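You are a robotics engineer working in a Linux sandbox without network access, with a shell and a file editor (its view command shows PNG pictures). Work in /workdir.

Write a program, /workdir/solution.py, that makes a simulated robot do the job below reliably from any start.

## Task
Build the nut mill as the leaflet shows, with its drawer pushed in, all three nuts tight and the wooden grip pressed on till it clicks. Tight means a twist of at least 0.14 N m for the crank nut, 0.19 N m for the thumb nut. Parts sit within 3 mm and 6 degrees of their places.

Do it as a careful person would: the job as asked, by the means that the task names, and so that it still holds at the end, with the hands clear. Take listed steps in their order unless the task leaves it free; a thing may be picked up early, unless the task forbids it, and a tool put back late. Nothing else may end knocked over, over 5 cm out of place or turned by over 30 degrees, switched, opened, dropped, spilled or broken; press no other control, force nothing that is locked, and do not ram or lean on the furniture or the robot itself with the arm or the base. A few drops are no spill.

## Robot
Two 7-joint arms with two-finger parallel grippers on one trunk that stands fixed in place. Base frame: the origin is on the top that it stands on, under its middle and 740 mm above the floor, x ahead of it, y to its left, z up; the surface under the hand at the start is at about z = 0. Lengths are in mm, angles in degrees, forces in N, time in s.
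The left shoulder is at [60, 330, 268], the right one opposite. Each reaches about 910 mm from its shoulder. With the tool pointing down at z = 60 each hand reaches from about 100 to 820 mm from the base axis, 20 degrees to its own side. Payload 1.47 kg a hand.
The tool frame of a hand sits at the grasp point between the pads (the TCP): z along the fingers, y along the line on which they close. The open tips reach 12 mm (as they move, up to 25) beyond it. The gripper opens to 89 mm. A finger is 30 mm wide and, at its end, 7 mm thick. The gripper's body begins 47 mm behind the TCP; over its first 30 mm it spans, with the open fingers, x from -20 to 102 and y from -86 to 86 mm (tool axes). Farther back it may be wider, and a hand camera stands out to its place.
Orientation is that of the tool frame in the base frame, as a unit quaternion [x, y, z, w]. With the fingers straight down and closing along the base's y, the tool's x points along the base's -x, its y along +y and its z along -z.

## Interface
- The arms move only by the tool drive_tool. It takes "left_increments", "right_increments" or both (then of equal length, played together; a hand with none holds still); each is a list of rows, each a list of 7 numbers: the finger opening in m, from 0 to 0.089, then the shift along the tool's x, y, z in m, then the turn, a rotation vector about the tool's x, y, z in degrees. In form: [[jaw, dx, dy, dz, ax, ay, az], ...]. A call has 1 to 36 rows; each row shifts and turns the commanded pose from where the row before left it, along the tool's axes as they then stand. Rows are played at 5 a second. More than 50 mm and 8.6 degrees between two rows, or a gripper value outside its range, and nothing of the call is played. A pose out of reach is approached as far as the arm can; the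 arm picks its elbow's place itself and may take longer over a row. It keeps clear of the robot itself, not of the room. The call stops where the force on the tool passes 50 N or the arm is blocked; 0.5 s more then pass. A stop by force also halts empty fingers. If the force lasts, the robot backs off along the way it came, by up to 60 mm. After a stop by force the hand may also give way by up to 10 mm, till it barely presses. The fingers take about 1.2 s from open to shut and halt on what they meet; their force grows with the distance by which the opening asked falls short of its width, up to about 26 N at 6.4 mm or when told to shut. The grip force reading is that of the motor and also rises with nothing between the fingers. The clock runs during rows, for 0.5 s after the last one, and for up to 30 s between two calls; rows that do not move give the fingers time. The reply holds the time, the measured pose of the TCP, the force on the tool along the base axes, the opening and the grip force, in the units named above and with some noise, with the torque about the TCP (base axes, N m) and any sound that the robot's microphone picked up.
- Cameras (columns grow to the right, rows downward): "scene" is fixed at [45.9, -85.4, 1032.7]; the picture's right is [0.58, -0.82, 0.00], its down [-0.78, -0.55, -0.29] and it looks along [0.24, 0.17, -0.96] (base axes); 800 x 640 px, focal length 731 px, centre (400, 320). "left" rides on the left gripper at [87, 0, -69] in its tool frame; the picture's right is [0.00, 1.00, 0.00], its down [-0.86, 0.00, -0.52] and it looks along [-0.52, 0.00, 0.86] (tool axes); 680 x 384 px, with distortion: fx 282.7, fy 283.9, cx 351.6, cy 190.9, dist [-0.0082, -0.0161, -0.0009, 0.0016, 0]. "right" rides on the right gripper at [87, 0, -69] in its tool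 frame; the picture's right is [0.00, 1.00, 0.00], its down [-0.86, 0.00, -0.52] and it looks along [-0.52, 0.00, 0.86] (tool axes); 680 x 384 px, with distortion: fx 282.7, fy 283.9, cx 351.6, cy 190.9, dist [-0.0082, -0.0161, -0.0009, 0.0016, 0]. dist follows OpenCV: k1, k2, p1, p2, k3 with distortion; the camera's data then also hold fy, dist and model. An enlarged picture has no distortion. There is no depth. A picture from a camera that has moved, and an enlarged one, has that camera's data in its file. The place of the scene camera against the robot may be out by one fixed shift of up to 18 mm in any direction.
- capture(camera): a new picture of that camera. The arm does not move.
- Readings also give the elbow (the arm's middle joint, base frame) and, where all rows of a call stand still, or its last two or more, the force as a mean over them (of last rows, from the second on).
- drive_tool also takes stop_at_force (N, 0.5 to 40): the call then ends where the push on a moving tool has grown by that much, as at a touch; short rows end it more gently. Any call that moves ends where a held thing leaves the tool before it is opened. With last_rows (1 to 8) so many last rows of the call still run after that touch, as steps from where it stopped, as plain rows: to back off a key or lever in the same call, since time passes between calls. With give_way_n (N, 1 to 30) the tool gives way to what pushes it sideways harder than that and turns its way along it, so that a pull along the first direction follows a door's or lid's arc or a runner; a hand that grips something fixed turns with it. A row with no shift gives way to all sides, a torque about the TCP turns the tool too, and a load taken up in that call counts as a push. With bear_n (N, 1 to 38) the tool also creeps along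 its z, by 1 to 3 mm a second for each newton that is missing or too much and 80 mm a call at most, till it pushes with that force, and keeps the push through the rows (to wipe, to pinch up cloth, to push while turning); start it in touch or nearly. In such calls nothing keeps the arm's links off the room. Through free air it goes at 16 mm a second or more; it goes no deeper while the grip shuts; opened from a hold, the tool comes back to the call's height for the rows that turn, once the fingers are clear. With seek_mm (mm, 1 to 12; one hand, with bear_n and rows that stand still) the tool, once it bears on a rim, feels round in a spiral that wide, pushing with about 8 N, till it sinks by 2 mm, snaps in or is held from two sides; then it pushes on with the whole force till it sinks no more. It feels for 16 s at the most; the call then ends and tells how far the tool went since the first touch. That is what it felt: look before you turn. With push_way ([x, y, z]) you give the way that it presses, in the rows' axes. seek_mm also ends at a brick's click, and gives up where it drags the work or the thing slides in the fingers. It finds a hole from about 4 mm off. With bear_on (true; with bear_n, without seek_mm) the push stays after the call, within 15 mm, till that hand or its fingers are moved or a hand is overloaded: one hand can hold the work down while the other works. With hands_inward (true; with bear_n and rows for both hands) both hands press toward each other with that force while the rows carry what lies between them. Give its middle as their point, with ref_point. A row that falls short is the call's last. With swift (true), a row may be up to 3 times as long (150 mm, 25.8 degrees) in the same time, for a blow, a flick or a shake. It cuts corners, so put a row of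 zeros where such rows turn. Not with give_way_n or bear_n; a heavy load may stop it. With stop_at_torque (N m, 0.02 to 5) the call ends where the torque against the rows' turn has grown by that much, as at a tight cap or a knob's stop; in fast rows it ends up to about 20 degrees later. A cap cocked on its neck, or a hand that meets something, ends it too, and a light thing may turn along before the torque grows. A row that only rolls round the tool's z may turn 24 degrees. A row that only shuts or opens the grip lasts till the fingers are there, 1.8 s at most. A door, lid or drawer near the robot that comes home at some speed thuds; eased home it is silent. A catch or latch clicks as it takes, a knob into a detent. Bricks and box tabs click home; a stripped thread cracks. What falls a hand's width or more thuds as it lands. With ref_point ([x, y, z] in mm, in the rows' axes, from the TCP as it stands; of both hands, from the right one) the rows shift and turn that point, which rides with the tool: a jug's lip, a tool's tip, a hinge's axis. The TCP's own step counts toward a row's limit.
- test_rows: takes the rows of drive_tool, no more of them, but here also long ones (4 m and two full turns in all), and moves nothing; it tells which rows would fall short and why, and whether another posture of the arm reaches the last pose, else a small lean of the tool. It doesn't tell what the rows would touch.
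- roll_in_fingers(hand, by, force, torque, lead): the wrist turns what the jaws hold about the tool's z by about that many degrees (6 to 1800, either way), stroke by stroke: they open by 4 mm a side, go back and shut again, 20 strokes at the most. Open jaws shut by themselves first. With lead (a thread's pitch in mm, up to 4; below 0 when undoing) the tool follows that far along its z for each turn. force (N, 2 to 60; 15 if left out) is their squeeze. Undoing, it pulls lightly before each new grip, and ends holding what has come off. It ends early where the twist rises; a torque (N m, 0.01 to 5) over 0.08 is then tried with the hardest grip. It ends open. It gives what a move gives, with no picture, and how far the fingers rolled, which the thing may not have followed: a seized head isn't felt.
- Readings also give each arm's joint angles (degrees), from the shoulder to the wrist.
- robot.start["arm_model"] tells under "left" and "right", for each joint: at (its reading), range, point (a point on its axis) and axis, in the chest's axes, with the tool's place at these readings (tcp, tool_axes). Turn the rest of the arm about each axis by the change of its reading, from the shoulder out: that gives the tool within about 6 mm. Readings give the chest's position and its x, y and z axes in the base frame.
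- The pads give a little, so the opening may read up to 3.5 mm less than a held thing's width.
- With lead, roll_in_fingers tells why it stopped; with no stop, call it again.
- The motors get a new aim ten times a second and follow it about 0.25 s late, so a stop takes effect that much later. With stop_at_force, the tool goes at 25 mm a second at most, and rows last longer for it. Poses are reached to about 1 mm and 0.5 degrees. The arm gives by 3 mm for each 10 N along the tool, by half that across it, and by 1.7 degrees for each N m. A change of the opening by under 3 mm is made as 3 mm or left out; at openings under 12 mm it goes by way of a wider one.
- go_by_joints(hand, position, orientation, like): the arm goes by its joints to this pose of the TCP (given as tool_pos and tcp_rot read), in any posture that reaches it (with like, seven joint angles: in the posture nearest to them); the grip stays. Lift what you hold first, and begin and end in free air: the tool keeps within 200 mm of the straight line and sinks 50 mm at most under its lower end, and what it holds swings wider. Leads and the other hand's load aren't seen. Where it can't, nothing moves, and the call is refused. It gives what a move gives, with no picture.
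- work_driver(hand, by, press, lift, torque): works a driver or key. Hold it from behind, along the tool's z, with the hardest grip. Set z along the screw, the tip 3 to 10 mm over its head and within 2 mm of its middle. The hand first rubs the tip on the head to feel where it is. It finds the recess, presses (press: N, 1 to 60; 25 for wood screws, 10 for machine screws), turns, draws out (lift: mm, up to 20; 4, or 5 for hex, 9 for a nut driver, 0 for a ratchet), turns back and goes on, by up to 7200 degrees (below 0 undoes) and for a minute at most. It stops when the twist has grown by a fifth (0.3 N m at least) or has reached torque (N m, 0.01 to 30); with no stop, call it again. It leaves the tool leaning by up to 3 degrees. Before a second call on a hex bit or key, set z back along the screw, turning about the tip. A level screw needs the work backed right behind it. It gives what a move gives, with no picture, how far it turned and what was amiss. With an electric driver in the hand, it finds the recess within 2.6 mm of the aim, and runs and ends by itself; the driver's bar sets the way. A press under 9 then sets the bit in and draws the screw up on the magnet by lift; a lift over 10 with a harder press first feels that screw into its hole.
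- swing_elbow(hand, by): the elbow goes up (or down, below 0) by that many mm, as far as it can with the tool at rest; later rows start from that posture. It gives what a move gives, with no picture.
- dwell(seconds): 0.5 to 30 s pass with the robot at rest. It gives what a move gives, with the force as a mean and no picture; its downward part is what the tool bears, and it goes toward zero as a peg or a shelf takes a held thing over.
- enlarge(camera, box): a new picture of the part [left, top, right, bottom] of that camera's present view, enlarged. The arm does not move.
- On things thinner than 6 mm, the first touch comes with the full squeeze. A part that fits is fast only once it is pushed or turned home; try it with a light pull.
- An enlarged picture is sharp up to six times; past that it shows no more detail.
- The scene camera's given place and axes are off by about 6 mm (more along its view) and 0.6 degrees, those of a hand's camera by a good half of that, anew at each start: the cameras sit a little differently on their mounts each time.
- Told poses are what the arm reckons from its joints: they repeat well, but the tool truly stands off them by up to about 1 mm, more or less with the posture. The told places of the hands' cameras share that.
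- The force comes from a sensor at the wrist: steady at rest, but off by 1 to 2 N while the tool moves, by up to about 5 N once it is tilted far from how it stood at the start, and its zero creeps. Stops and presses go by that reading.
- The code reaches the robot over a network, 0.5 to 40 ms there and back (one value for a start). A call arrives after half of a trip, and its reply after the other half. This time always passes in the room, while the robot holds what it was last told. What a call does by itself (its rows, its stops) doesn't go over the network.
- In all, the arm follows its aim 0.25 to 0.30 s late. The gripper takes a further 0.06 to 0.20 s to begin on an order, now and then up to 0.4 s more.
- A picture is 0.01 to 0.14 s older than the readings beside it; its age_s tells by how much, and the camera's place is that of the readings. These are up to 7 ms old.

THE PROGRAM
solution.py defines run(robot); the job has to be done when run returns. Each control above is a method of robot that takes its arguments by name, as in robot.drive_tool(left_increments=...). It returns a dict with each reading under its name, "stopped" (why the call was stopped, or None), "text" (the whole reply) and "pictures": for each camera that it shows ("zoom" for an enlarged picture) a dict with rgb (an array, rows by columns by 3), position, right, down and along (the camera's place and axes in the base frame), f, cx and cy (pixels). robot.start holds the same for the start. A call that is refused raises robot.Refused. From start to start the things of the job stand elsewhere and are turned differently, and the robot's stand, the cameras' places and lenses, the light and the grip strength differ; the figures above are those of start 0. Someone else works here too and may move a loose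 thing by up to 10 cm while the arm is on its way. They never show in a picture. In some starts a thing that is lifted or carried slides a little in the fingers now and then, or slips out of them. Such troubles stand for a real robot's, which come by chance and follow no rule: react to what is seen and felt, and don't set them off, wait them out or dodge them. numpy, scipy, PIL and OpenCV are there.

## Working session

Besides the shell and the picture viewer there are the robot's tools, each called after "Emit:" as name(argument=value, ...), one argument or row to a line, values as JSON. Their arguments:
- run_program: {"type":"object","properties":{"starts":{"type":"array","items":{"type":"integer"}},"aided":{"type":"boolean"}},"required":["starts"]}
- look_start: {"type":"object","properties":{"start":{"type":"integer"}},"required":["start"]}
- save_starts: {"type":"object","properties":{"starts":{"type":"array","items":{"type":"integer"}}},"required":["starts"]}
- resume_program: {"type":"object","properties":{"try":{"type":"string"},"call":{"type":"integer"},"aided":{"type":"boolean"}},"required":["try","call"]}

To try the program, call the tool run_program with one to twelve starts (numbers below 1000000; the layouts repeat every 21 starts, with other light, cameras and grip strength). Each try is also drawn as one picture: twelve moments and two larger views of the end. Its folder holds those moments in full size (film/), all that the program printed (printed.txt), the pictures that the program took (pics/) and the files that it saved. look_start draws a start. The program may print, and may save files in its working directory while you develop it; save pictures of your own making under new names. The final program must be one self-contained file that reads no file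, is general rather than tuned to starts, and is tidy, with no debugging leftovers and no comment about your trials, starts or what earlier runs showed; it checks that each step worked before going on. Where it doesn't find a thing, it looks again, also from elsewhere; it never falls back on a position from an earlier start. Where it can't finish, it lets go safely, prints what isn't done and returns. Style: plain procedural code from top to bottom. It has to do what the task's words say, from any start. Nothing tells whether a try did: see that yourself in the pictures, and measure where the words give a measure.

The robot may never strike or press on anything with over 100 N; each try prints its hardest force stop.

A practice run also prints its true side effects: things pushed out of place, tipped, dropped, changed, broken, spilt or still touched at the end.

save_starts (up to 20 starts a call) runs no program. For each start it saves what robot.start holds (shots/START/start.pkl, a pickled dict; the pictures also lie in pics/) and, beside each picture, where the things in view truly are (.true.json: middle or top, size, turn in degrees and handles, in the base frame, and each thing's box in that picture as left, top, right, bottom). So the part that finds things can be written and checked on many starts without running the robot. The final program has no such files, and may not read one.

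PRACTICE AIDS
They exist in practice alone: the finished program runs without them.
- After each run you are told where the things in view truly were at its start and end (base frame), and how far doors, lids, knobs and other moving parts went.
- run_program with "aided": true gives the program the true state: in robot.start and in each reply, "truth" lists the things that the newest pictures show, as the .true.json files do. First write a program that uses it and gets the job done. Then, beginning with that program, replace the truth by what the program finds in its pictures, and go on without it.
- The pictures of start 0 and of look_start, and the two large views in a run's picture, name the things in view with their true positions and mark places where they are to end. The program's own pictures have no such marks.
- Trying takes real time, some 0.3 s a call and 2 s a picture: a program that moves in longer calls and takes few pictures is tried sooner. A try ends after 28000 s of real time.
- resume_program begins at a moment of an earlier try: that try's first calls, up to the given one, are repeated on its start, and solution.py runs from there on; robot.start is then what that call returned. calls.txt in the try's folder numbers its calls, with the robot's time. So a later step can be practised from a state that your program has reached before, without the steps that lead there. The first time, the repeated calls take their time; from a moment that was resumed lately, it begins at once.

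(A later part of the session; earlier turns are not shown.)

Emit:
run_program(
  starts=[126,127,128,129,135,136,137,140,141,142,143],
)

```text
start 126: the program ran to its end; ended at 1753 s after 1145 calls; force stops 0; side effects: none; picture: runs/052_start126/film.png
truly, at the start (base frame, mm): mill body middle [384.0, 38.0, 73.0], turned 4.0 degrees; meal drawer middle [465.0, 241.0, 19.0], turned -169.0 degrees; burr ring middle [161.0, 97.0, 12.0], turned -43.0 degrees; cone shaft middle [509.0, -151.0, 73.0], turned -93.0 degrees; brass hopper middle [354.0, 307.0, 26.0], turned -76.0 degrees; bridge bar middle [464.0, -149.0, 23.0], turned -93.0 degrees; nylon bush middle [268.0, -291.0, 5.0], turned 171.0 degrees; knurled collar middle [505.0, 3.0, 8.0], turned -168.0 degrees; crank arm middle [166.0, -150.0, 16.0], turned 95.0 degrees; long spacer middle [267.0, 409.0, 30.0], turned 86.0 degrees; long spacer middle [426.0, 140.0, 30.0], turned 161.0 degrees; wooden grip middle [170.0, -308.0, 12.0], turned -109.0 degrees; crank nut middle [255.0, 68.0, 9.0], turned -21.0 degrees; thumb nut middle [357.0, -156.0, 9.0], turned -173.0 degrees; thumb nut middle [299.0, 187.0, 9.0], turned 154.0 degrees; leaflet middle [647.0, 60.0, 135.0], turned -90.0 degrees
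truly, at the end (base frame, mm): mill body middle [353.0, 49.0, 73.0], turned -11.0 degrees; meal drawer middle [349.0, 30.0, 29.0], turned -11.0 degrees; burr ring middle [354.0, 49.0, 76.0], turned -24.0 degrees; cone shaft middle [354.0, 49.0, 119.0], turned 29.0 degrees; brass hopper middle [355.0, 49.0, 96.0], turned -177.0 degrees; bridge bar middle [353.0, 50.0, 129.0], turned 169.0 degrees; nylon bush middle [354.0, 48.0, 139.0], turned 40.0 degrees; knurled collar middle [354.0, 48.0, 151.0], turned -38.0 degrees; crank arm middle [375.0, 16.0, 174.0], turned -57.0 degrees; long spacer middle [410.0, 38.0, 94.0], turned 66.0 degrees; long spacer middle [297.0, 61.0, 94.0], turned -133.0 degrees; wooden grip middle [396.0, -17.0, 186.0], turned 83.0 degrees; crank nut middle [355.0, 48.0, 179.0], turned -7.0 degrees; thumb nut middle [410.0, 38.0, 143.0], turned -132.0 degrees; thumb nut middle [297.0, 60.0, 143.0], turned 105.0 degrees; kulfi mould middle [321.0, -530.0, 43.0], turned 90.0 degrees
At 963 s: the bush has slipped out of the left hand.
At 1219 s: the crank cannot be held.
At 1298 s: the crank cannot be held.
The nut mill is built.

start 127: the program ran to its end; ended at 1547 s after 913 calls; force stops 0; side effects: none; picture: runs/052_start127/film.png
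truly, at the start (base frame, mm): mill body middle [400.0, 69.0, 73.0], turned -90.0 degrees; meal drawer middle [139.0, 16.0, 19.0], turned -121.0 degrees; burr ring middle [382.0, 413.0, 12.0], turned 6.0 degrees; cone shaft middle [416.0, -132.0, 73.0], turned -94.0 degrees; brass hopper middle [459.0, 239.0, 26.0], turned -153.0 degrees; bridge bar middle [371.0, -129.0, 23.0], turned -94.0 degrees; nylon bush middle [279.0, 98.0, 5.0], turned 134.0 degrees; knurled collar middle [296.0, 44.0, 8.0], turned -115.0 degrees; crank arm middle [569.0, -222.0, 19.0], turned 24.0 degrees; long spacer middle [475.0, -86.0, 30.0], turned -174.0 degrees; long spacer middle [478.0, 357.0, 30.0], turned -60.0 degrees; wooden grip middle [187.0, -75.0, 12.0], turned 176.0 degrees; crank nut middle [415.0, -257.0, 9.0], turned 102.0 degrees; thumb nut middle [68.0, -140.0, 9.0], turned 77.0 degrees; thumb nut middle [514.0, 64.0, 9.0], turned -132.0 degrees; parts board middle [374.0, -130.0, 9.0], turned -94.0 degrees
truly, at the end (base frame, mm): mill body middle [400.0, 69.0, 73.0], turned -90.0 degrees; meal drawer middle [380.0, 69.0, 29.0], turned -90.0 degrees; burr ring middle [399.0, 68.0, 76.0], turned -68.0 degrees; cone shaft middle [399.0, 68.0, 119.0], turned -50.0 degrees; brass hopper middle [400.0, 68.0, 96.0], turned 162.0 degrees; bridge bar middle [400.0, 68.0, 129.0], turned -89.0 degrees; nylon bush middle [399.0, 67.0, 139.0], turned 70.0 degrees; knurled collar middle [399.0, 66.0, 151.0], turned -164.0 degrees; crank arm middle [372.0, 39.0, 174.0], turned -135.0 degrees; long spacer middle [400.0, 11.0, 94.0], turned 141.0 degrees; long spacer middle [399.0, 127.0, 94.0], turned -158.0 degrees; wooden grip middle [345.0, 11.0, 186.0], turned -156.0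 degrees; crank nut middle [399.0, 66.0, 179.0], turned -128.0 degrees; thumb nut middle [399.0, 127.0, 143.0], turned -140.0 degrees; thumb nut middle [400.0, 11.0, 143.0], turned -134.0 degrees; kulfi mould middle [321.0, -530.0, 43.0], turned 90.0 degrees
The nut mill is built.

start 128: the program ran to its end; ended at 1443 s after 1059 calls; force stops 0; side effects: none; picture: runs/052_start128/film.png
truly, at the start (base frame, mm): mill body middle [390.0, 449.0, 73.0], turned -78.0 degrees; meal drawer middle [242.0, 536.0, 19.0], turned -179.0 degrees; burr ring middle [194.0, 783.0, 12.0], turned -106.0 degrees; cone shaft middle [486.0, 212.0, 73.0], turned -91.0 degrees; brass hopper middle [346.0, 685.0, 26.0], turned 55.0 degrees; bridge bar middle [441.0, 213.0, 23.0], turned -91.0 degrees; nylon bush middle [378.0, 576.0, 5.0], turned -120.0 degrees; knurled collar middle [103.0, 258.0, 8.0], turned 175.0 degrees; crank arm middle [305.0, 233.0, 16.0], turned 101.0 degrees; long spacer middle [459.0, 595.0, 30.0], turned 102.0 degrees; long spacer middle [396.0, 844.0, 30.0], turned 60.0 degrees; wooden grip middle [259.0, 385.0, 12.0], turned -41.0 degrees; crank nut middle [192.0, 398.0, 9.0], turned -15.0 degrees; thumb nut middle [512.0, 350.0, 9.0], turned -72.0 degrees; thumb nut middle [289.0, 138.0, 9.0], turned 50.0 degrees; kulfi mould middle [321.0, 26.0, 43.0], turned 90.0 degrees
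truly, at the end (base frame, mm): mill body middle [390.0, 448.0, 73.0], turned -77.0 degrees; meal drawer middle [370.0, 444.0, 29.0], turned -77.0 degrees; burr ring middle [390.0, 448.0, 76.0], turned -109.0 degrees; cone shaft middle [389.0, 448.0, 119.0], turned -19.0 degrees; brass hopper middle [391.0, 448.0, 96.0], turned 68.0 degrees; bridge bar middle [390.0, 448.0, 129.0], turned 103.0 degrees; nylon bush middle [389.0, 448.0, 139.0], turned -137.0 degrees; knurled collar middle [102.0, 266.0, 8.0], turned -170.0 degrees; crank arm middle [305.0, 233.0, 16.0], turned 101.0 degrees; long spacer middle [376.0, 504.0, 94.0], turned 173.0 degrees; long spacer middle [403.0, 392.0, 94.0], turned -110.0 degrees; wooden grip middle [190.0, 630.0, 20.0], turned 160.0 degrees; crank nut middle [192.0, 398.0, 9.0], turned -15.0 degrees; thumb nut middle [377.0, 504.0, 143.0], turned 81.0 degrees; thumb nut middle [403.0, 391.0, 143.0], turned 71.0 degrees; bamboo stick middle [428.0, -505.0, 74.0], turned 90.0 degrees
At 1044 s: the collar has slipped out of the left hand.
At 1197 s: no hand can take the collar.
At 1248 s: no hand can take the collar.
At 1312 s: no hand can take the collar.
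At 1379 s: no hand can take the collar.
At 1443 s: no hand can take the collar.
Not done: fitting the collar, fitting the crank, fitting the crank nut, fitting the grip, pressing the grip on, turning the crank to its place

start 129: the program ran to its end; ended at 1626 s after 924 calls; force stops 0; side effects: none; picture: runs/052_start129/film.png
truly, at the start (base frame, mm): mill body middle [557.0, 408.0, 73.0], turned -6.0 degrees; meal drawer middle [333.0, 84.0, 19.0], turned 48.0 degrees; burr ring middle [320.0, 245.0, 12.0], turned -83.0 degrees; cone shaft middle [479.0, -146.0, 73.0], turned -97.0 degrees; brass hopper middle [294.0, 378.0, 26.0], turned -115.0 degrees; bridge bar middle [435.0, -141.0, 23.0], turned -97.0 degrees; nylon bush middle [230.0, -32.0, 5.0], turned 20.0 degrees; knurled collar middle [265.0, -242.0, 8.0], turned 103.0 degrees; crank arm middle [205.0, -11.0, 16.0], turned 65.0 degrees; long spacer middle [451.0, 228.0, 30.0], turned 77.0 degrees; long spacer middle [401.0, 219.0, 30.0], turned 128.0 degrees; wooden grip middle [237.0, -128.0, 12.0], turned 144.0 degrees; crank nut middle [215.0, -185.0, 9.0], turned -98.0 degrees; thumb nut middle [431.0, 43.0, 9.0], turned -10.0 degrees; thumb nut middle [315.0, -79.0, 9.0], turned -117.0 degrees; parts board middle [438.0, -141.0, 9.0], turned -97.0 degrees
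truly, at the end (base frame, mm): mill body middle [454.0, 354.0, 73.0], turned 9.0 degrees; meal drawer middle [457.0, 335.0, 29.0], turned 9.0 degrees; burr ring middle [455.0, 354.0, 76.0], turned -45.0 degrees; cone shaft middle [455.0, 353.0, 119.0], turned 44.0 degrees; brass hopper middle [455.0, 354.0, 96.0], turned 178.0 degrees; bridge bar middle [455.0, 353.0, 129.0], turned -171.0 degrees; nylon bush middle [456.0, 353.0, 139.0], turned 39.0 degrees; knurled collar middle [456.0, 353.0, 151.0], turned 172.0 degrees; crank arm middle [487.0, 330.0, 175.0], turned -37.0 degrees; long spacer middle [512.0, 363.0, 94.0], turned 78.0 degrees; long spacer middle [397.0, 345.0, 94.0], turned 165.0 degrees; wooden grip middle [518.0, 306.0, 187.0], turned -112.0 degrees; crank nut middle [457.0, 352.0, 179.0], turned -16.0 degrees; thumb nut middle [397.0, 345.0, 143.0], turned 82.0 degrees; thumb nut middle [511.0, 363.0, 143.0], turned -8.0 degrees; kulfi mould middle [321.0, -530.0, 43.0], turned 90.0 degrees
The nut mill is built.

start 135: the program ran to its end; ended at 1978 s after 1236 calls; force stops 0; side effects: none; picture: runs/052_start135/film.png
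truly, at the start (base frame, mm): mill body middle [445.0, 173.0, 73.0], turned -84.0 degrees; meal drawer middle [289.0, 378.0, 19.0], turned 163.0 degrees; burr ring middle [149.0, 455.0, 12.0], turned 40.0 degrees; cone shaft middle [448.0, -31.0, 73.0], turned -84.0 degrees; brass hopper middle [497.0, 426.0, 26.0], turned -54.0 degrees; bridge bar middle [403.0, -36.0, 23.0], turned -84.0 degrees; nylon bush middle [177.0, 189.0, 5.0], turned -70.0 degrees; knurled collar middle [265.0, 81.0, 8.0], turned 174.0 degrees; crank arm middle [208.0, 52.0, 28.0], turned 29.0 degrees; long spacer middle [334.0, 120.0, 30.0], turned -77.0 degrees; long spacer middle [402.0, 304.0, 30.0], turned 147.0 degrees; wooden grip middle [153.0, -48.0, 12.0], turned -118.0 degrees; crank nut middle [298.0, -92.0, 9.0], turned -69.0 degrees; thumb nut middle [175.0, 35.0, 9.0], turned 56.0 degrees; thumb nut middle [339.0, 238.0, 9.0], turned 11.0 degrees; parts board middle [406.0, -35.0, 9.0], turned -84.0 degrees
truly, at the end (base frame, mm): mill body middle [445.0, 173.0, 73.0], turned -84.0 degrees; meal drawer middle [425.0, 170.0, 29.0], turned -84.0 degrees; burr ring middle [445.0, 173.0, 76.0], turned -90.0 degrees; cone shaft middle [445.0, 172.0, 119.0], turned -50.0 degrees; brass hopper middle [446.0, 172.0, 96.0], turned -123.0 degrees; bridge bar middle [445.0, 172.0, 129.0], turned -84.0 degrees; nylon bush middle [444.0, 171.0, 139.0], turned -125.0 degrees; knurled collar middle [444.0, 171.0, 151.0], turned -161.0 degrees; crank arm middle [419.0, 142.0, 174.0], turned -132.0 degrees; long spacer middle [451.0, 115.0, 94.0], turned -154.0 degrees; long spacer middle [439.0, 231.0, 94.0], turned -81.0 degrees; wooden grip middle [393.0, 113.0, 186.0], turned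 141.0 degrees; crank nut middle [444.0, 170.0, 179.0], turned 17.0 degrees; thumb nut middle [451.0, 116.0, 143.0], turned 149.0 degrees; thumb nut middle [439.0, 231.0, 143.0], turned -51.0 degrees; kulfi mould middle [321.0, -430.0, 43.0], turned 90.0 degrees
At 174 s: the spacer 2 has slipped out of the left hand.
At 662 s: the thumb nut 1 is not where it was.
At 1123 s: the thumb nut 2 is not to be seen.
The nut mill is built.

start 136: the program ran to its end; ended at 1810 s after 1024 calls; force stops 0; side effects: none; picture: runs/052_start136/film.png
truly, at the start (base frame, mm): mill body middle [451.0, 245.0, 73.0], turned -82.0 degrees; meal drawer middle [136.0, 474.0, 19.0], turned 9.0 degrees; burr ring middle [453.0, 432.0, 12.0], turned 79.0 degrees; cone shaft middle [428.0, 26.0, 73.0], turned -102.0 degrees; brass hopper middle [326.0, 568.0, 26.0], turned 12.0 degrees; bridge bar middle [384.0, 36.0, 23.0], turned -102.0 degrees; nylon bush middle [166.0, 93.0, 5.0], turned 10.0 degrees; knurled collar middle [261.0, 258.0, 8.0], turned 97.0 degrees; crank arm middle [216.0, 25.0, 16.0], turned 142.0 degrees; long spacer middle [345.0, 222.0, 30.0], turned 20.0 degrees; long spacer middle [314.0, 343.0, 30.0], turned -157.0 degrees; wooden grip middle [224.0, 115.0, 12.0], turned 100.0 degrees; crank nut middle [270.0, 165.0, 9.0], turned 154.0 degrees; thumb nut middle [145.0, 174.0, 9.0], turned 145.0 degrees; thumb nut middle [238.0, 358.0, 9.0], turned 164.0 degrees; parts board middle [387.0, 35.0, 9.0], turned -102.0 degrees
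truly, at the end (base frame, mm): mill body middle [451.0, 245.0, 73.0], turned -82.0 degrees; meal drawer middle [432.0, 243.0, 29.0], turned -82.0 degrees; burr ring middle [451.0, 245.0, 76.0], turned -18.0 degrees; cone shaft middle [451.0, 245.0, 119.0], turned -133.0 degrees; brass hopper middle [452.0, 244.0, 96.0], turned -85.0 degrees; bridge bar middle [451.0, 246.0, 129.0], turned -83.0 degrees; nylon bush middle [451.0, 245.0, 139.0], turned -11.0 degrees; knurled collar middle [451.0, 245.0, 151.0], turned 48.0 degrees; crank arm middle [427.0, 214.0, 174.0], turned -126.0 degrees; long spacer middle [443.0, 303.0, 94.0], turned -87.0 degrees; long spacer middle [458.0, 188.0, 94.0], turned 99.0 degrees; wooden grip middle [404.0, 182.0, 187.0], turned -162.0 degrees; crank nut middle [450.0, 244.0, 179.0], turned 128.0 degrees; thumb nut middle [443.0, 303.0, 143.0], turned 145.0 degrees; thumb nut middle [459.0, 188.0, 143.0], turned -7.0 degrees; kulfi stand base middle [378.0, -480.0, 44.0], turned -90.0 degrees
At 913 s: the thumb nut 2 is not where it was.
The nut mill is built.

start 137: the program ran to its end; ended at 1438 s after 1074 calls; force stops 0; side effects: none; picture: runs/052_start137/film.png
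truly, at the start (base frame, mm): mill body middle [400.0, 72.0, 73.0], turned -109.0 degrees; meal drawer middle [287.0, -100.0, 19.0], turned -86.0 degrees; burr ring middle [95.0, 227.0, 12.0], turned -2.0 degrees; cone shaft middle [481.0, -166.0, 73.0], turned -84.0 degrees; brass hopper middle [490.0, 270.0, 26.0], turned 4.0 degrees; bridge bar middle [436.0, -171.0, 23.0], turned -84.0 degrees; nylon bush middle [283.0, 182.0, 5.0], turned -1.0 degrees; knurled collar middle [104.0, -255.0, 8.0], turned -91.0 degrees; crank arm middle [169.0, -257.0, 16.0], turned -106.0 degrees; long spacer middle [416.0, 225.0, 30.0], turned 175.0 degrees; long spacer middle [421.0, 389.0, 30.0], turned -123.0 degrees; wooden grip middle [286.0, -214.0, 12.0], turned 130.0 degrees; crank nut middle [148.0, -151.0, 9.0], turned 162.0 degrees; thumb nut middle [212.0, 258.0, 9.0], turned -155.0 degrees; thumb nut middle [564.0, -199.0, 9.0], turned -168.0 degrees; parts board middle [439.0, -171.0, 9.0], turned -84.0 degrees
truly, at the end (base frame, mm): mill body middle [399.0, 72.0, 73.0], turned -109.0 degrees; meal drawer middle [381.0, 80.0, 29.0], turned -109.0 degrees; burr ring middle [399.0, 73.0, 76.0], turned 8.0 degrees; cone shaft middle [400.0, 72.0, 119.0], turned -87.0 degrees; brass hopper middle [399.0, 72.0, 96.0], turned -60.0 degrees; bridge bar middle [399.0, 72.0, 129.0], turned -110.0 degrees; nylon bush middle [400.0, 72.0, 139.0], turned -70.0 degrees; knurled collar middle [98.0, -263.0, 8.0], turned -94.0 degrees; crank arm middle [241.0, -106.0, 16.0], turned 115.0 degrees; long spacer middle [418.0, 127.0, 94.0], turned 77.0 degrees; long spacer middle [380.0, 17.0, 94.0], turned 105.0 degrees; wooden grip middle [286.0, -214.0, 12.0], turned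 130.0 degrees; crank nut middle [148.0, -151.0, 9.0], turned 162.0 degrees; thumb nut middle [419.0, 127.0, 143.0], turned -122.0 degrees; thumb nut middle [380.0, 17.0, 143.0], turned -165.0 degrees; kulfi mould middle [321.0, -530.0, 43.0], turned 90.0 degrees
At 110 s: the bush has slipped out of the left hand.
At 1080 s: the collar has slipped out of the left hand.
At 1197 s: no hand can take the collar.
At 1265 s: no hand can take the collar.
At 1322 s: no hand can take the collar.
At 1379 s: no hand can take the collar.
At 1438 s: no hand can take the collar.
Not done: fitting the collar, fitting the crank, fitting the crank nut, fitting the grip, pressing the grip on, turning the crank to its place

start 140: the program ran to its end; ended at 1670 s after 1018 calls; force stops 0; side effects: none; picture: runs/052_start140/film.png
truly, at the start (base frame, mm): mill body middle [275.0, 473.0, 73.0], turned -172.0 degrees; meal drawer middle [174.0, 698.0, 19.0], turned 88.0 degrees; burr ring middle [218.0, 836.0, 12.0], turned -99.0 degrees; cone shaft middle [440.0, 285.0, 73.0], turned -90.0 degrees; brass hopper middle [374.0, 683.0, 26.0], turned 92.0 degrees; bridge bar middle [395.0, 285.0, 23.0], turned -90.0 degrees; nylon bush middle [281.0, 660.0, 5.0], turned 22.0 degrees; knurled collar middle [258.0, 278.0, 8.0], turned 159.0 degrees; crank arm middle [330.0, 123.0, 18.0], turned 82.0 degrees; long spacer middle [374.0, 765.0, 30.0], turned -74.0 degrees; long spacer middle [287.0, 577.0, 30.0], turned -6.0 degrees; wooden grip middle [75.0, 431.0, 12.0], turned 98.0 degrees; crank nut middle [170.0, 161.0, 9.0], turned -20.0 degrees; thumb nut middle [124.0, 484.0, 9.0], turned 136.0 degrees; thumb nut middle [283.0, 193.0, 9.0], turned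 178.0 degrees; kulfi mould middle [271.0, 76.0, 43.0], turned 90.0 degrees
truly, at the end (base frame, mm): mill body middle [345.0, 468.0, 73.0], turned 171.0 degrees; meal drawer middle [347.0, 488.0, 29.0], turned 171.0 degrees; burr ring middle [345.0, 469.0, 76.0], turned -109.0 degrees; cone shaft middle [345.0, 470.0, 119.0], turned -144.0 degrees; brass hopper middle [345.0, 470.0, 96.0], turned -5.0 degrees; bridge bar middle [345.0, 469.0, 129.0], turned -10.0 degrees; nylon bush middle [344.0, 470.0, 139.0], turned -49.0 degrees; knurled collar middle [344.0, 470.0, 151.0], turned -111.0 degrees; crank arm middle [321.0, 502.0, 174.0], turned 128.0 degrees; long spacer middle [288.0, 478.0, 94.0], turned -156.0 degrees; long spacer middle [402.0, 459.0, 94.0], turned -116.0 degrees; wooden grip middle [297.0, 533.0, 185.0], turned 64.0 degrees; crank nut middle [344.0, 471.0, 179.0], turned 91.0 degrees; thumb nut middle [288.0, 478.0, 143.0], turned -140.0 degrees; thumb nut middle [402.0, 459.0, 143.0], turned -48.0 degrees; bamboo stick middle [378.0, -455.0, 74.0], turned 90.0 degrees
At 730 s: the thumb nut 2 has slipped out of the left hand.
The nut mill is built.

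start 141: the program ran to its end; ended at 1940 s after 1281 calls; force stops 0; side effects: none; picture: runs/052_start141/film.png
truly, at the start (base frame, mm): mill body middle [328.0, 438.0, 73.0], turned -75.0 degrees; meal drawer middle [254.0, 662.0, 19.0], turned 2.0 degrees; burr ring middle [478.0, 581.0, 12.0], turned 134.0 degrees; cone shaft middle [490.0, 235.0, 73.0], turned -90.0 degrees; brass hopper middle [381.0, 772.0, 26.0], turned 21.0 degrees; bridge bar middle [445.0, 235.0, 23.0], turned -90.0 degrees; nylon bush middle [345.0, 196.0, 5.0], turned -2.0 degrees; knurled collar middle [460.0, 394.0, 8.0], turned -91.0 degrees; crank arm middle [178.0, 422.0, 16.0], turned -151.0 degrees; long spacer middle [485.0, 647.0, 30.0], turned 37.0 degrees; long spacer middle [476.0, 488.0, 30.0], turned 63.0 degrees; wooden grip middle [90.0, 251.0, 12.0], turned 66.0 degrees; crank nut middle [162.0, 123.0, 9.0], turned 168.0 degrees; thumb nut middle [378.0, 660.0, 9.0], turned -112.0 degrees; thumb nut middle [612.0, 152.0, 9.0], turned 136.0 degrees; kulfi mould middle [321.0, 26.0, 43.0], turned 90.0 degrees
truly, at the end (base frame, mm): mill body middle [331.0, 471.0, 73.0], turned -92.0 degrees; meal drawer middle [311.0, 472.0, 29.0], turned -92.0 degrees; burr ring middle [332.0, 471.0, 76.0], turned 132.0 degrees; cone shaft middle [330.0, 471.0, 119.0], turned -142.0 degrees; brass hopper middle [332.0, 471.0, 96.0], turned 34.0 degrees; bridge bar middle [331.0, 472.0, 129.0], turned -92.0 degrees; nylon bush middle [331.0, 471.0, 139.0], turned 54.0 degrees; knurled collar middle [330.0, 471.0, 151.0], turned -94.0 degrees; crank arm middle [302.0, 445.0, 174.0], turned -137.0 degrees; long spacer middle [333.0, 529.0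, 94.0], turned 87.0 degrees; long spacer middle [329.0, 412.0, 94.0], turned 107.0 degrees; wooden grip middle [273.0, 418.0, 187.0], turned -46.0 degrees; crank nut middle [329.0, 471.0, 179.0], turned -5.0 degrees; thumb nut middle [329.0, 413.0, 143.0], turned -97.0 degrees; thumb nut middle [333.0, 529.0, 143.0], turned -97.0 degrees; bamboo stick middle [428.0, -505.0, 74.0], turned 90.0 degrees
At 126 s: the crank has slipped out of the left hand.
At 1577 s: the grip has slipped out of the left hand.
The nut mill is built.

start 142: the program ran to its end; ended at 1662 s after 981 calls; force stops 0; side effects: none; picture: runs/052_start142/film.png
truly, at the start (base frame, mm): mill body middle [412.0, 319.0, 73.0], turned 113.0 degrees; meal drawer middle [187.0, 397.0, 19.0], turned 91.0 degrees; burr ring middle [281.0, 156.0, 12.0], turned -38.0 degrees; cone shaft middle [478.0, 44.0, 73.0], turned -97.0 degrees; brass hopper middle [588.0, 586.0, 26.0], turned 101.0 degrees; bridge bar middle [433.0, 49.0, 23.0], turned -97.0 degrees; nylon bush middle [129.0, 195.0, 5.0], turned -154.0 degrees; knurled collar middle [599.0, -17.0, 8.0], turned -87.0 degrees; crank arm middle [481.0, -61.0, 16.0], turned 177.0 degrees; long spacer middle [474.0, 497.0, 30.0], turned 144.0 degrees; long spacer middle [459.0, 563.0, 30.0], turned -17.0 degrees; wooden grip middle [218.0, -61.0, 12.0], turned 119.0 degrees; crank nut middle [246.0, 229.0, 9.0], turned -65.0 degrees; thumb nut middle [109.0, 250.0, 9.0], turned -46.0 degrees; thumb nut middle [189.0, 303.0, 9.0], turned 152.0 degrees; leaflet middle [647.0, -480.0, 135.0], turned -90.0 degrees
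truly, at the end (base frame, mm): mill body middle [386.0, 342.0, 73.0], turned 129.0 degrees; meal drawer middle [401.0, 355.0, 29.0], turned 129.0 degrees; burr ring middle [386.0, 342.0, 76.0], turned 2.0 degrees; cone shaft middle [386.0, 344.0, 119.0], turned 176.0 degrees; brass hopper middle [386.0, 342.0, 96.0], turned 35.0 degrees; bridge bar middle [386.0, 343.0, 129.0], turned -51.0 degrees; nylon bush middle [386.0, 345.0, 139.0], turned -149.0 degrees; knurled collar middle [386.0, 345.0, 151.0], turned -70.0 degrees; crank arm middle [390.0, 384.0, 173.0], turned 85.0 degrees; long spacer middle [349.0, 387.0, 94.0], turned 81.0 degrees; long spacer middle [422.0, 297.0, 94.0], turned -93.0 degrees; wooden grip middle [394.0, 423.0, 185.0], turned -121.0 degrees; crank nut middle [386.0, 346.0, 179.0], turned 156.0 degrees; thumb nut middle [422.0, 297.0, 143.0], turned 121.0 degrees; thumb nut middle [349.0, 388.0, 143.0], turned 40.0 degrees; kulfi stand base middle [378.0, -480.0, 44.0], turned -90.0 degrees
The nut mill is built.

start 143: the program ran to its end; ended at 1762 s after 1063 calls; force stops 0; side effects: none; picture: runs/052_start143/film.png
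truly, at the start (base frame, mm): mill body middle [325.0, 81.0, 73.0], turned -38.0 degrees; meal drawer middle [494.0, 40.0, 19.0], turned 168.0 degrees; burr ring middle [174.0, 118.0, 12.0], turned 103.0 degrees; cone shaft middle [498.0, -185.0, 73.0], turned -92.0 degrees; brass hopper middle [618.0, 326.0, 26.0], turned -118.0 degrees; bridge bar middle [453.0, -183.0, 23.0], turned -92.0 degrees; nylon bush middle [201.0, -233.0, 5.0], turned -62.0 degrees; knurled collar middle [144.0, -149.0, 8.0], turned -88.0 degrees; crank arm middle [181.0, -27.0, 28.0], turned 84.0 degrees; long spacer middle [394.0, 346.0, 30.0], turned 158.0 degrees; long spacer middle [435.0, 246.0, 30.0], turned -110.0 degrees; wooden grip middle [271.0, -47.0, 12.0], turned 125.0 degrees; thumb nut middle [311.0, -128.0, 9.0], turned 81.0 degrees; thumb nut middle [155.0, -100.0, 9.0], turned -144.0 degrees; parts board middle [456.0, -183.0, 9.0], turned -92.0 degrees; leaflet middle [648.0, 21.0, 135.0], turned -93.0 degrees
truly, at the end (base frame, mm): mill body middle [325.0, 81.0, 73.0], turned -38.0 degrees; meal drawer middle [312.0, 66.0, 29.0], turned -38.0 degrees; burr ring middle [325.0, 81.0, 76.0], turned 79.0 degrees; cone shaft middle [324.0, 80.0, 119.0], turned 7.0 degrees; brass hopper middle [326.0, 81.0, 96.0], turned -126.0 degrees; bridge bar middle [324.0, 81.0, 129.0], turned 142.0 degrees; nylon bush middle [324.0, 80.0, 139.0], turned 1.0 degrees; knurled collar middle [324.0, 80.0, 151.0], turned -53.0 degrees; crank arm middle [330.0, 42.0, 174.0], turned -79.0 degrees; long spacer middle [370.0, 46.0, 94.0], turned 107.0 degrees; long spacer middle [279.0, 117.0, 94.0], turned -135.0 degrees; wooden grip middle [337.0, 3.0, 187.0], turned 42.0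 degrees; crank nut middle [324.0, 79.0, 179.0], turned 169.0 degrees; thumb nut middle [371.0, 46.0, 143.0], turned -176.0 degrees; thumb nut middle [279.0, 116.0, 143.0], turned -12.0 degrees; kulfi mould middle [321.0, -530.0, 43.0], turned 90.0 degrees
At 1252 s: the crank nut is not where it was.
The nut mill is built.
```

```bash
cd /workdir; for r in 128 137; do grep -n -B12 -A6 "collar has slipped" runs/052_start$r/log.txt | cut -c1-190; echo; done; for r in runs/044_start86 runs/044_start95; do grep -n -B4 -A3 "gripped collar" $r/log.txt | cut -c1-190; done
```

```text
169-   peek [ 0.8 30.4 -6. ]
170-   aim tip [389.2 449.   57. ] y-17.4 t0.0 moved [-0.6  0.3 -0. ] 0.0 0.70
171-   slid? bush [0. 0. 0.] [ 0.  0. -0.] ['1.37', '1.08', '1.04', '1.08', '1.08'] 
172-#599 down bush short 0.1 t1015 [389.5 449.6 161. ] h103 F [0.4, 0.0, 2.3] op 24.1 cpu81
173-   seated bush [ 0.1 -0.  -1.1] tilt 0.0 0.61 1.00
174-CHECKPOINT step10 call 602
175-STEP collar 602 MB 274
176-   refused left [112.1 242.8  68.7] y-60.0 t143.0 [ 57.4 -42.3   1.9 152.2   0.3 107.2  -1.8] [ 58.4 -21.6   1.4 169.3   0.3  69.2  -0.6] it found no way there; nothing moved
177-   refused left [110.8 244.9  68.7] y-60.0 t150.0 [ 57.4 -42.3   1.9 152.2   0.3 107.2  -1.8] [ 58.8 -33.    1.  174.9   0.3  68.   -0.7] it found no way there; nothing moved
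178-   measure collar [103.  259.1  -0. ] y0.0 t0.0 moved [-0.6  1.8  0. ] 0.0 score ['0.68']
179-#619 gripped collar t1043 [115.3 237.7  27.7] h120 F [0.7, -0.6, 2.7] op 24.9 cpu86
180-   held collar [ 0.4 -0.   0.6] 0.38
181:MISHAP the collar has slipped out of the left hand
182-CHECKPOINT mishap620 call 620
183-STEP make_safe 620 MB 274
184-   #621 drive_tool: left hand out of reach, approached as far as the arm can: row 12 (row 12: the arm would meet the robot's body; short by 5.0 mm and 0.0 degrees)
185-STEP survey 621 MB 274
186-   still there body 0.39 0.8075257613698563
187-   still there board 0.58 0.4159005501676305

202-   measure bush [299.5 220.3  -0. ] y-10.0 t0.0 moved [ 0.2 -0.1  0. ] 0.0 score ['0.75']
203-#668 gripped bush t1038 [300.1 219.9  26.4] h-10 F [0.4, 0.2, 0.3] op 23.2 cpu95
204-   held bush [ 0.3 -0.2  0.1] 0.77
205-   peek [  0.1 -30.2  -6.4]
206-   aim tip [399.1  72.   57. ] y-79.3 t0.0 moved [ 0.2 -0.5  0. ] -0.0 0.44
207-   slid? bush [0. 0. 0.] [ 0. -0. -0.] ['1.16', '0.94', '0.94', '1.15', '1.15'] 
208-#680 down bush short -0.7 t1051 [399.3  71.8 159.9] h-109 F [-0.9, 0.8, 4.3] op 23.2 cpu97
209-   seated bush [ 0.2  0.  -0.8] tilt 0.0 0.56 1.00
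210-CHECKPOINT step10 call 683
211-STEP collar 683 MB 327
212-   refused left [ 110.8 -240.9   98.7] y60.0 t150.0 [ 43.8   7.1  17.5 123.9  14.5  39.4  23.8] [ 50.3  22.7  33.5 124.4  27.7  14.7 113.7] it found no way there; nothing moved
213-   measure collar [ 104. -251.    0.] y0.0 t0.0 moved [0.4 2.4 0. ] 0.0 score ['0.40']
214:MISHAP the collar has slipped out of the left hand
215-CHECKPOINT mishap701 call 701
216-STEP make_safe 701 MB 327
217-   WALL guard [17.8 17.  16.  15.  14.1 13.2 12.3 11.5 10.7 10.   9.2  8.6  7.9  7.3  6.8  6.2  5.7  5.8]
218-STEP survey 702 MB 327
219-   no route left [320. 560. 300.] y40.0 t180.0
220-   refused left [ 113.5 -235.7  127. ] y60.3 t143.1 [ 50.7  22.   33.7 125.2  57.1  13.3  86. ] [ 42.8  18.9  41.  126.5  47.5  15.   95.6] it found no way there; nothing moved

237-STEP collar 769 MB 280
238-   refused left [109.9 241.5  68.7] y-60.0 t143.0 [ 61.2 -21.5  -1.1 169.3  -0.2  69.3   0.5] it found no way there; nothing moved
239-   refused left [108.7 243.6  68.7] y-60.0 t150.0 [ 60.9 -32.9  -0.8 174.9  -0.2  68.    0.5] it found no way there; nothing moved
240-   measure collar [102.5 258.1  -0. ] y0.0 t0.0 moved [1. 2. 0.] 0.0 score ['0.70']
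241:#784 gripped collar t1318 [114.9 236.6  27.9] h120 F [1.6, -1.0, 4.6] op 22.8 cpu241
242-   held collar [-0.  -0.  -0.1] 0.10
243-MISHAP the collar has slipped out of the left hand
244-CHECKPOINT mishap785 call 785
--
253-   offers collar [('0.54', '[102.1 243.2   0. ] y-0.0 t0.0'), ('0.54', '[102.4 243.1   0.3] y-0.0 t0.4'), ('0.24', '[585.4 658.4  13.5] y93.0 t93.5'), ('0.22', '[578.8 242.   72. ] y118.
254-   examined collar [102.1 243.2   0. ] y-0.0 t0.0 1 [('0.64', '[103.3 243.8  -0. ] y-10.0 t0.0')]
255-STEP collar 878 MB 280
256-   measure collar [103.5 244.2   0. ] y-10.0 t0.0 moved [0.2 0.3 0. ] 0.0 score ['0.55']
257:#887 gripped collar t1420 [105.  239.5  32. ] h-70 F [1.1, 0.3, 0.1] op 27.9 cpu273
258-   held collar [ 0.1 -0.   0. ] 0.47
259-   slid? collar [ 0.1  0.  -0.1] [-0.2 -0.1  0.2] ['1.49', '1.50', '1.50', '1.45', '1.45'] 
260-#896 set down collar short -0.2 [190. 105.   0.] y115.0 t0.0 t1431 [192.5 108.5  31.9] h55 F [0.9, 0.9, 0.0] op 27.9 cpu275
261-   measure collar [190.4 104.2   0. ] y115.0 t0.0 moved [ 0.4 -0.8  0. ] 0.0 score ['0.65']
262:#910 gripped collar t1446 [190.3 104.1  27.4] h-95 F [0.5, 0.3, -0.4] op 27.5 cpu276
263-   held collar [-0.  -0.4 -0. ] 0.63
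264-   peek [ 0.1 30.  -6.4]
265-   aim tip [390.4 448.6  57. ] y162.0 t0.0 moved [ 1.3  0.2 -0. ] 0.0 0.70
```

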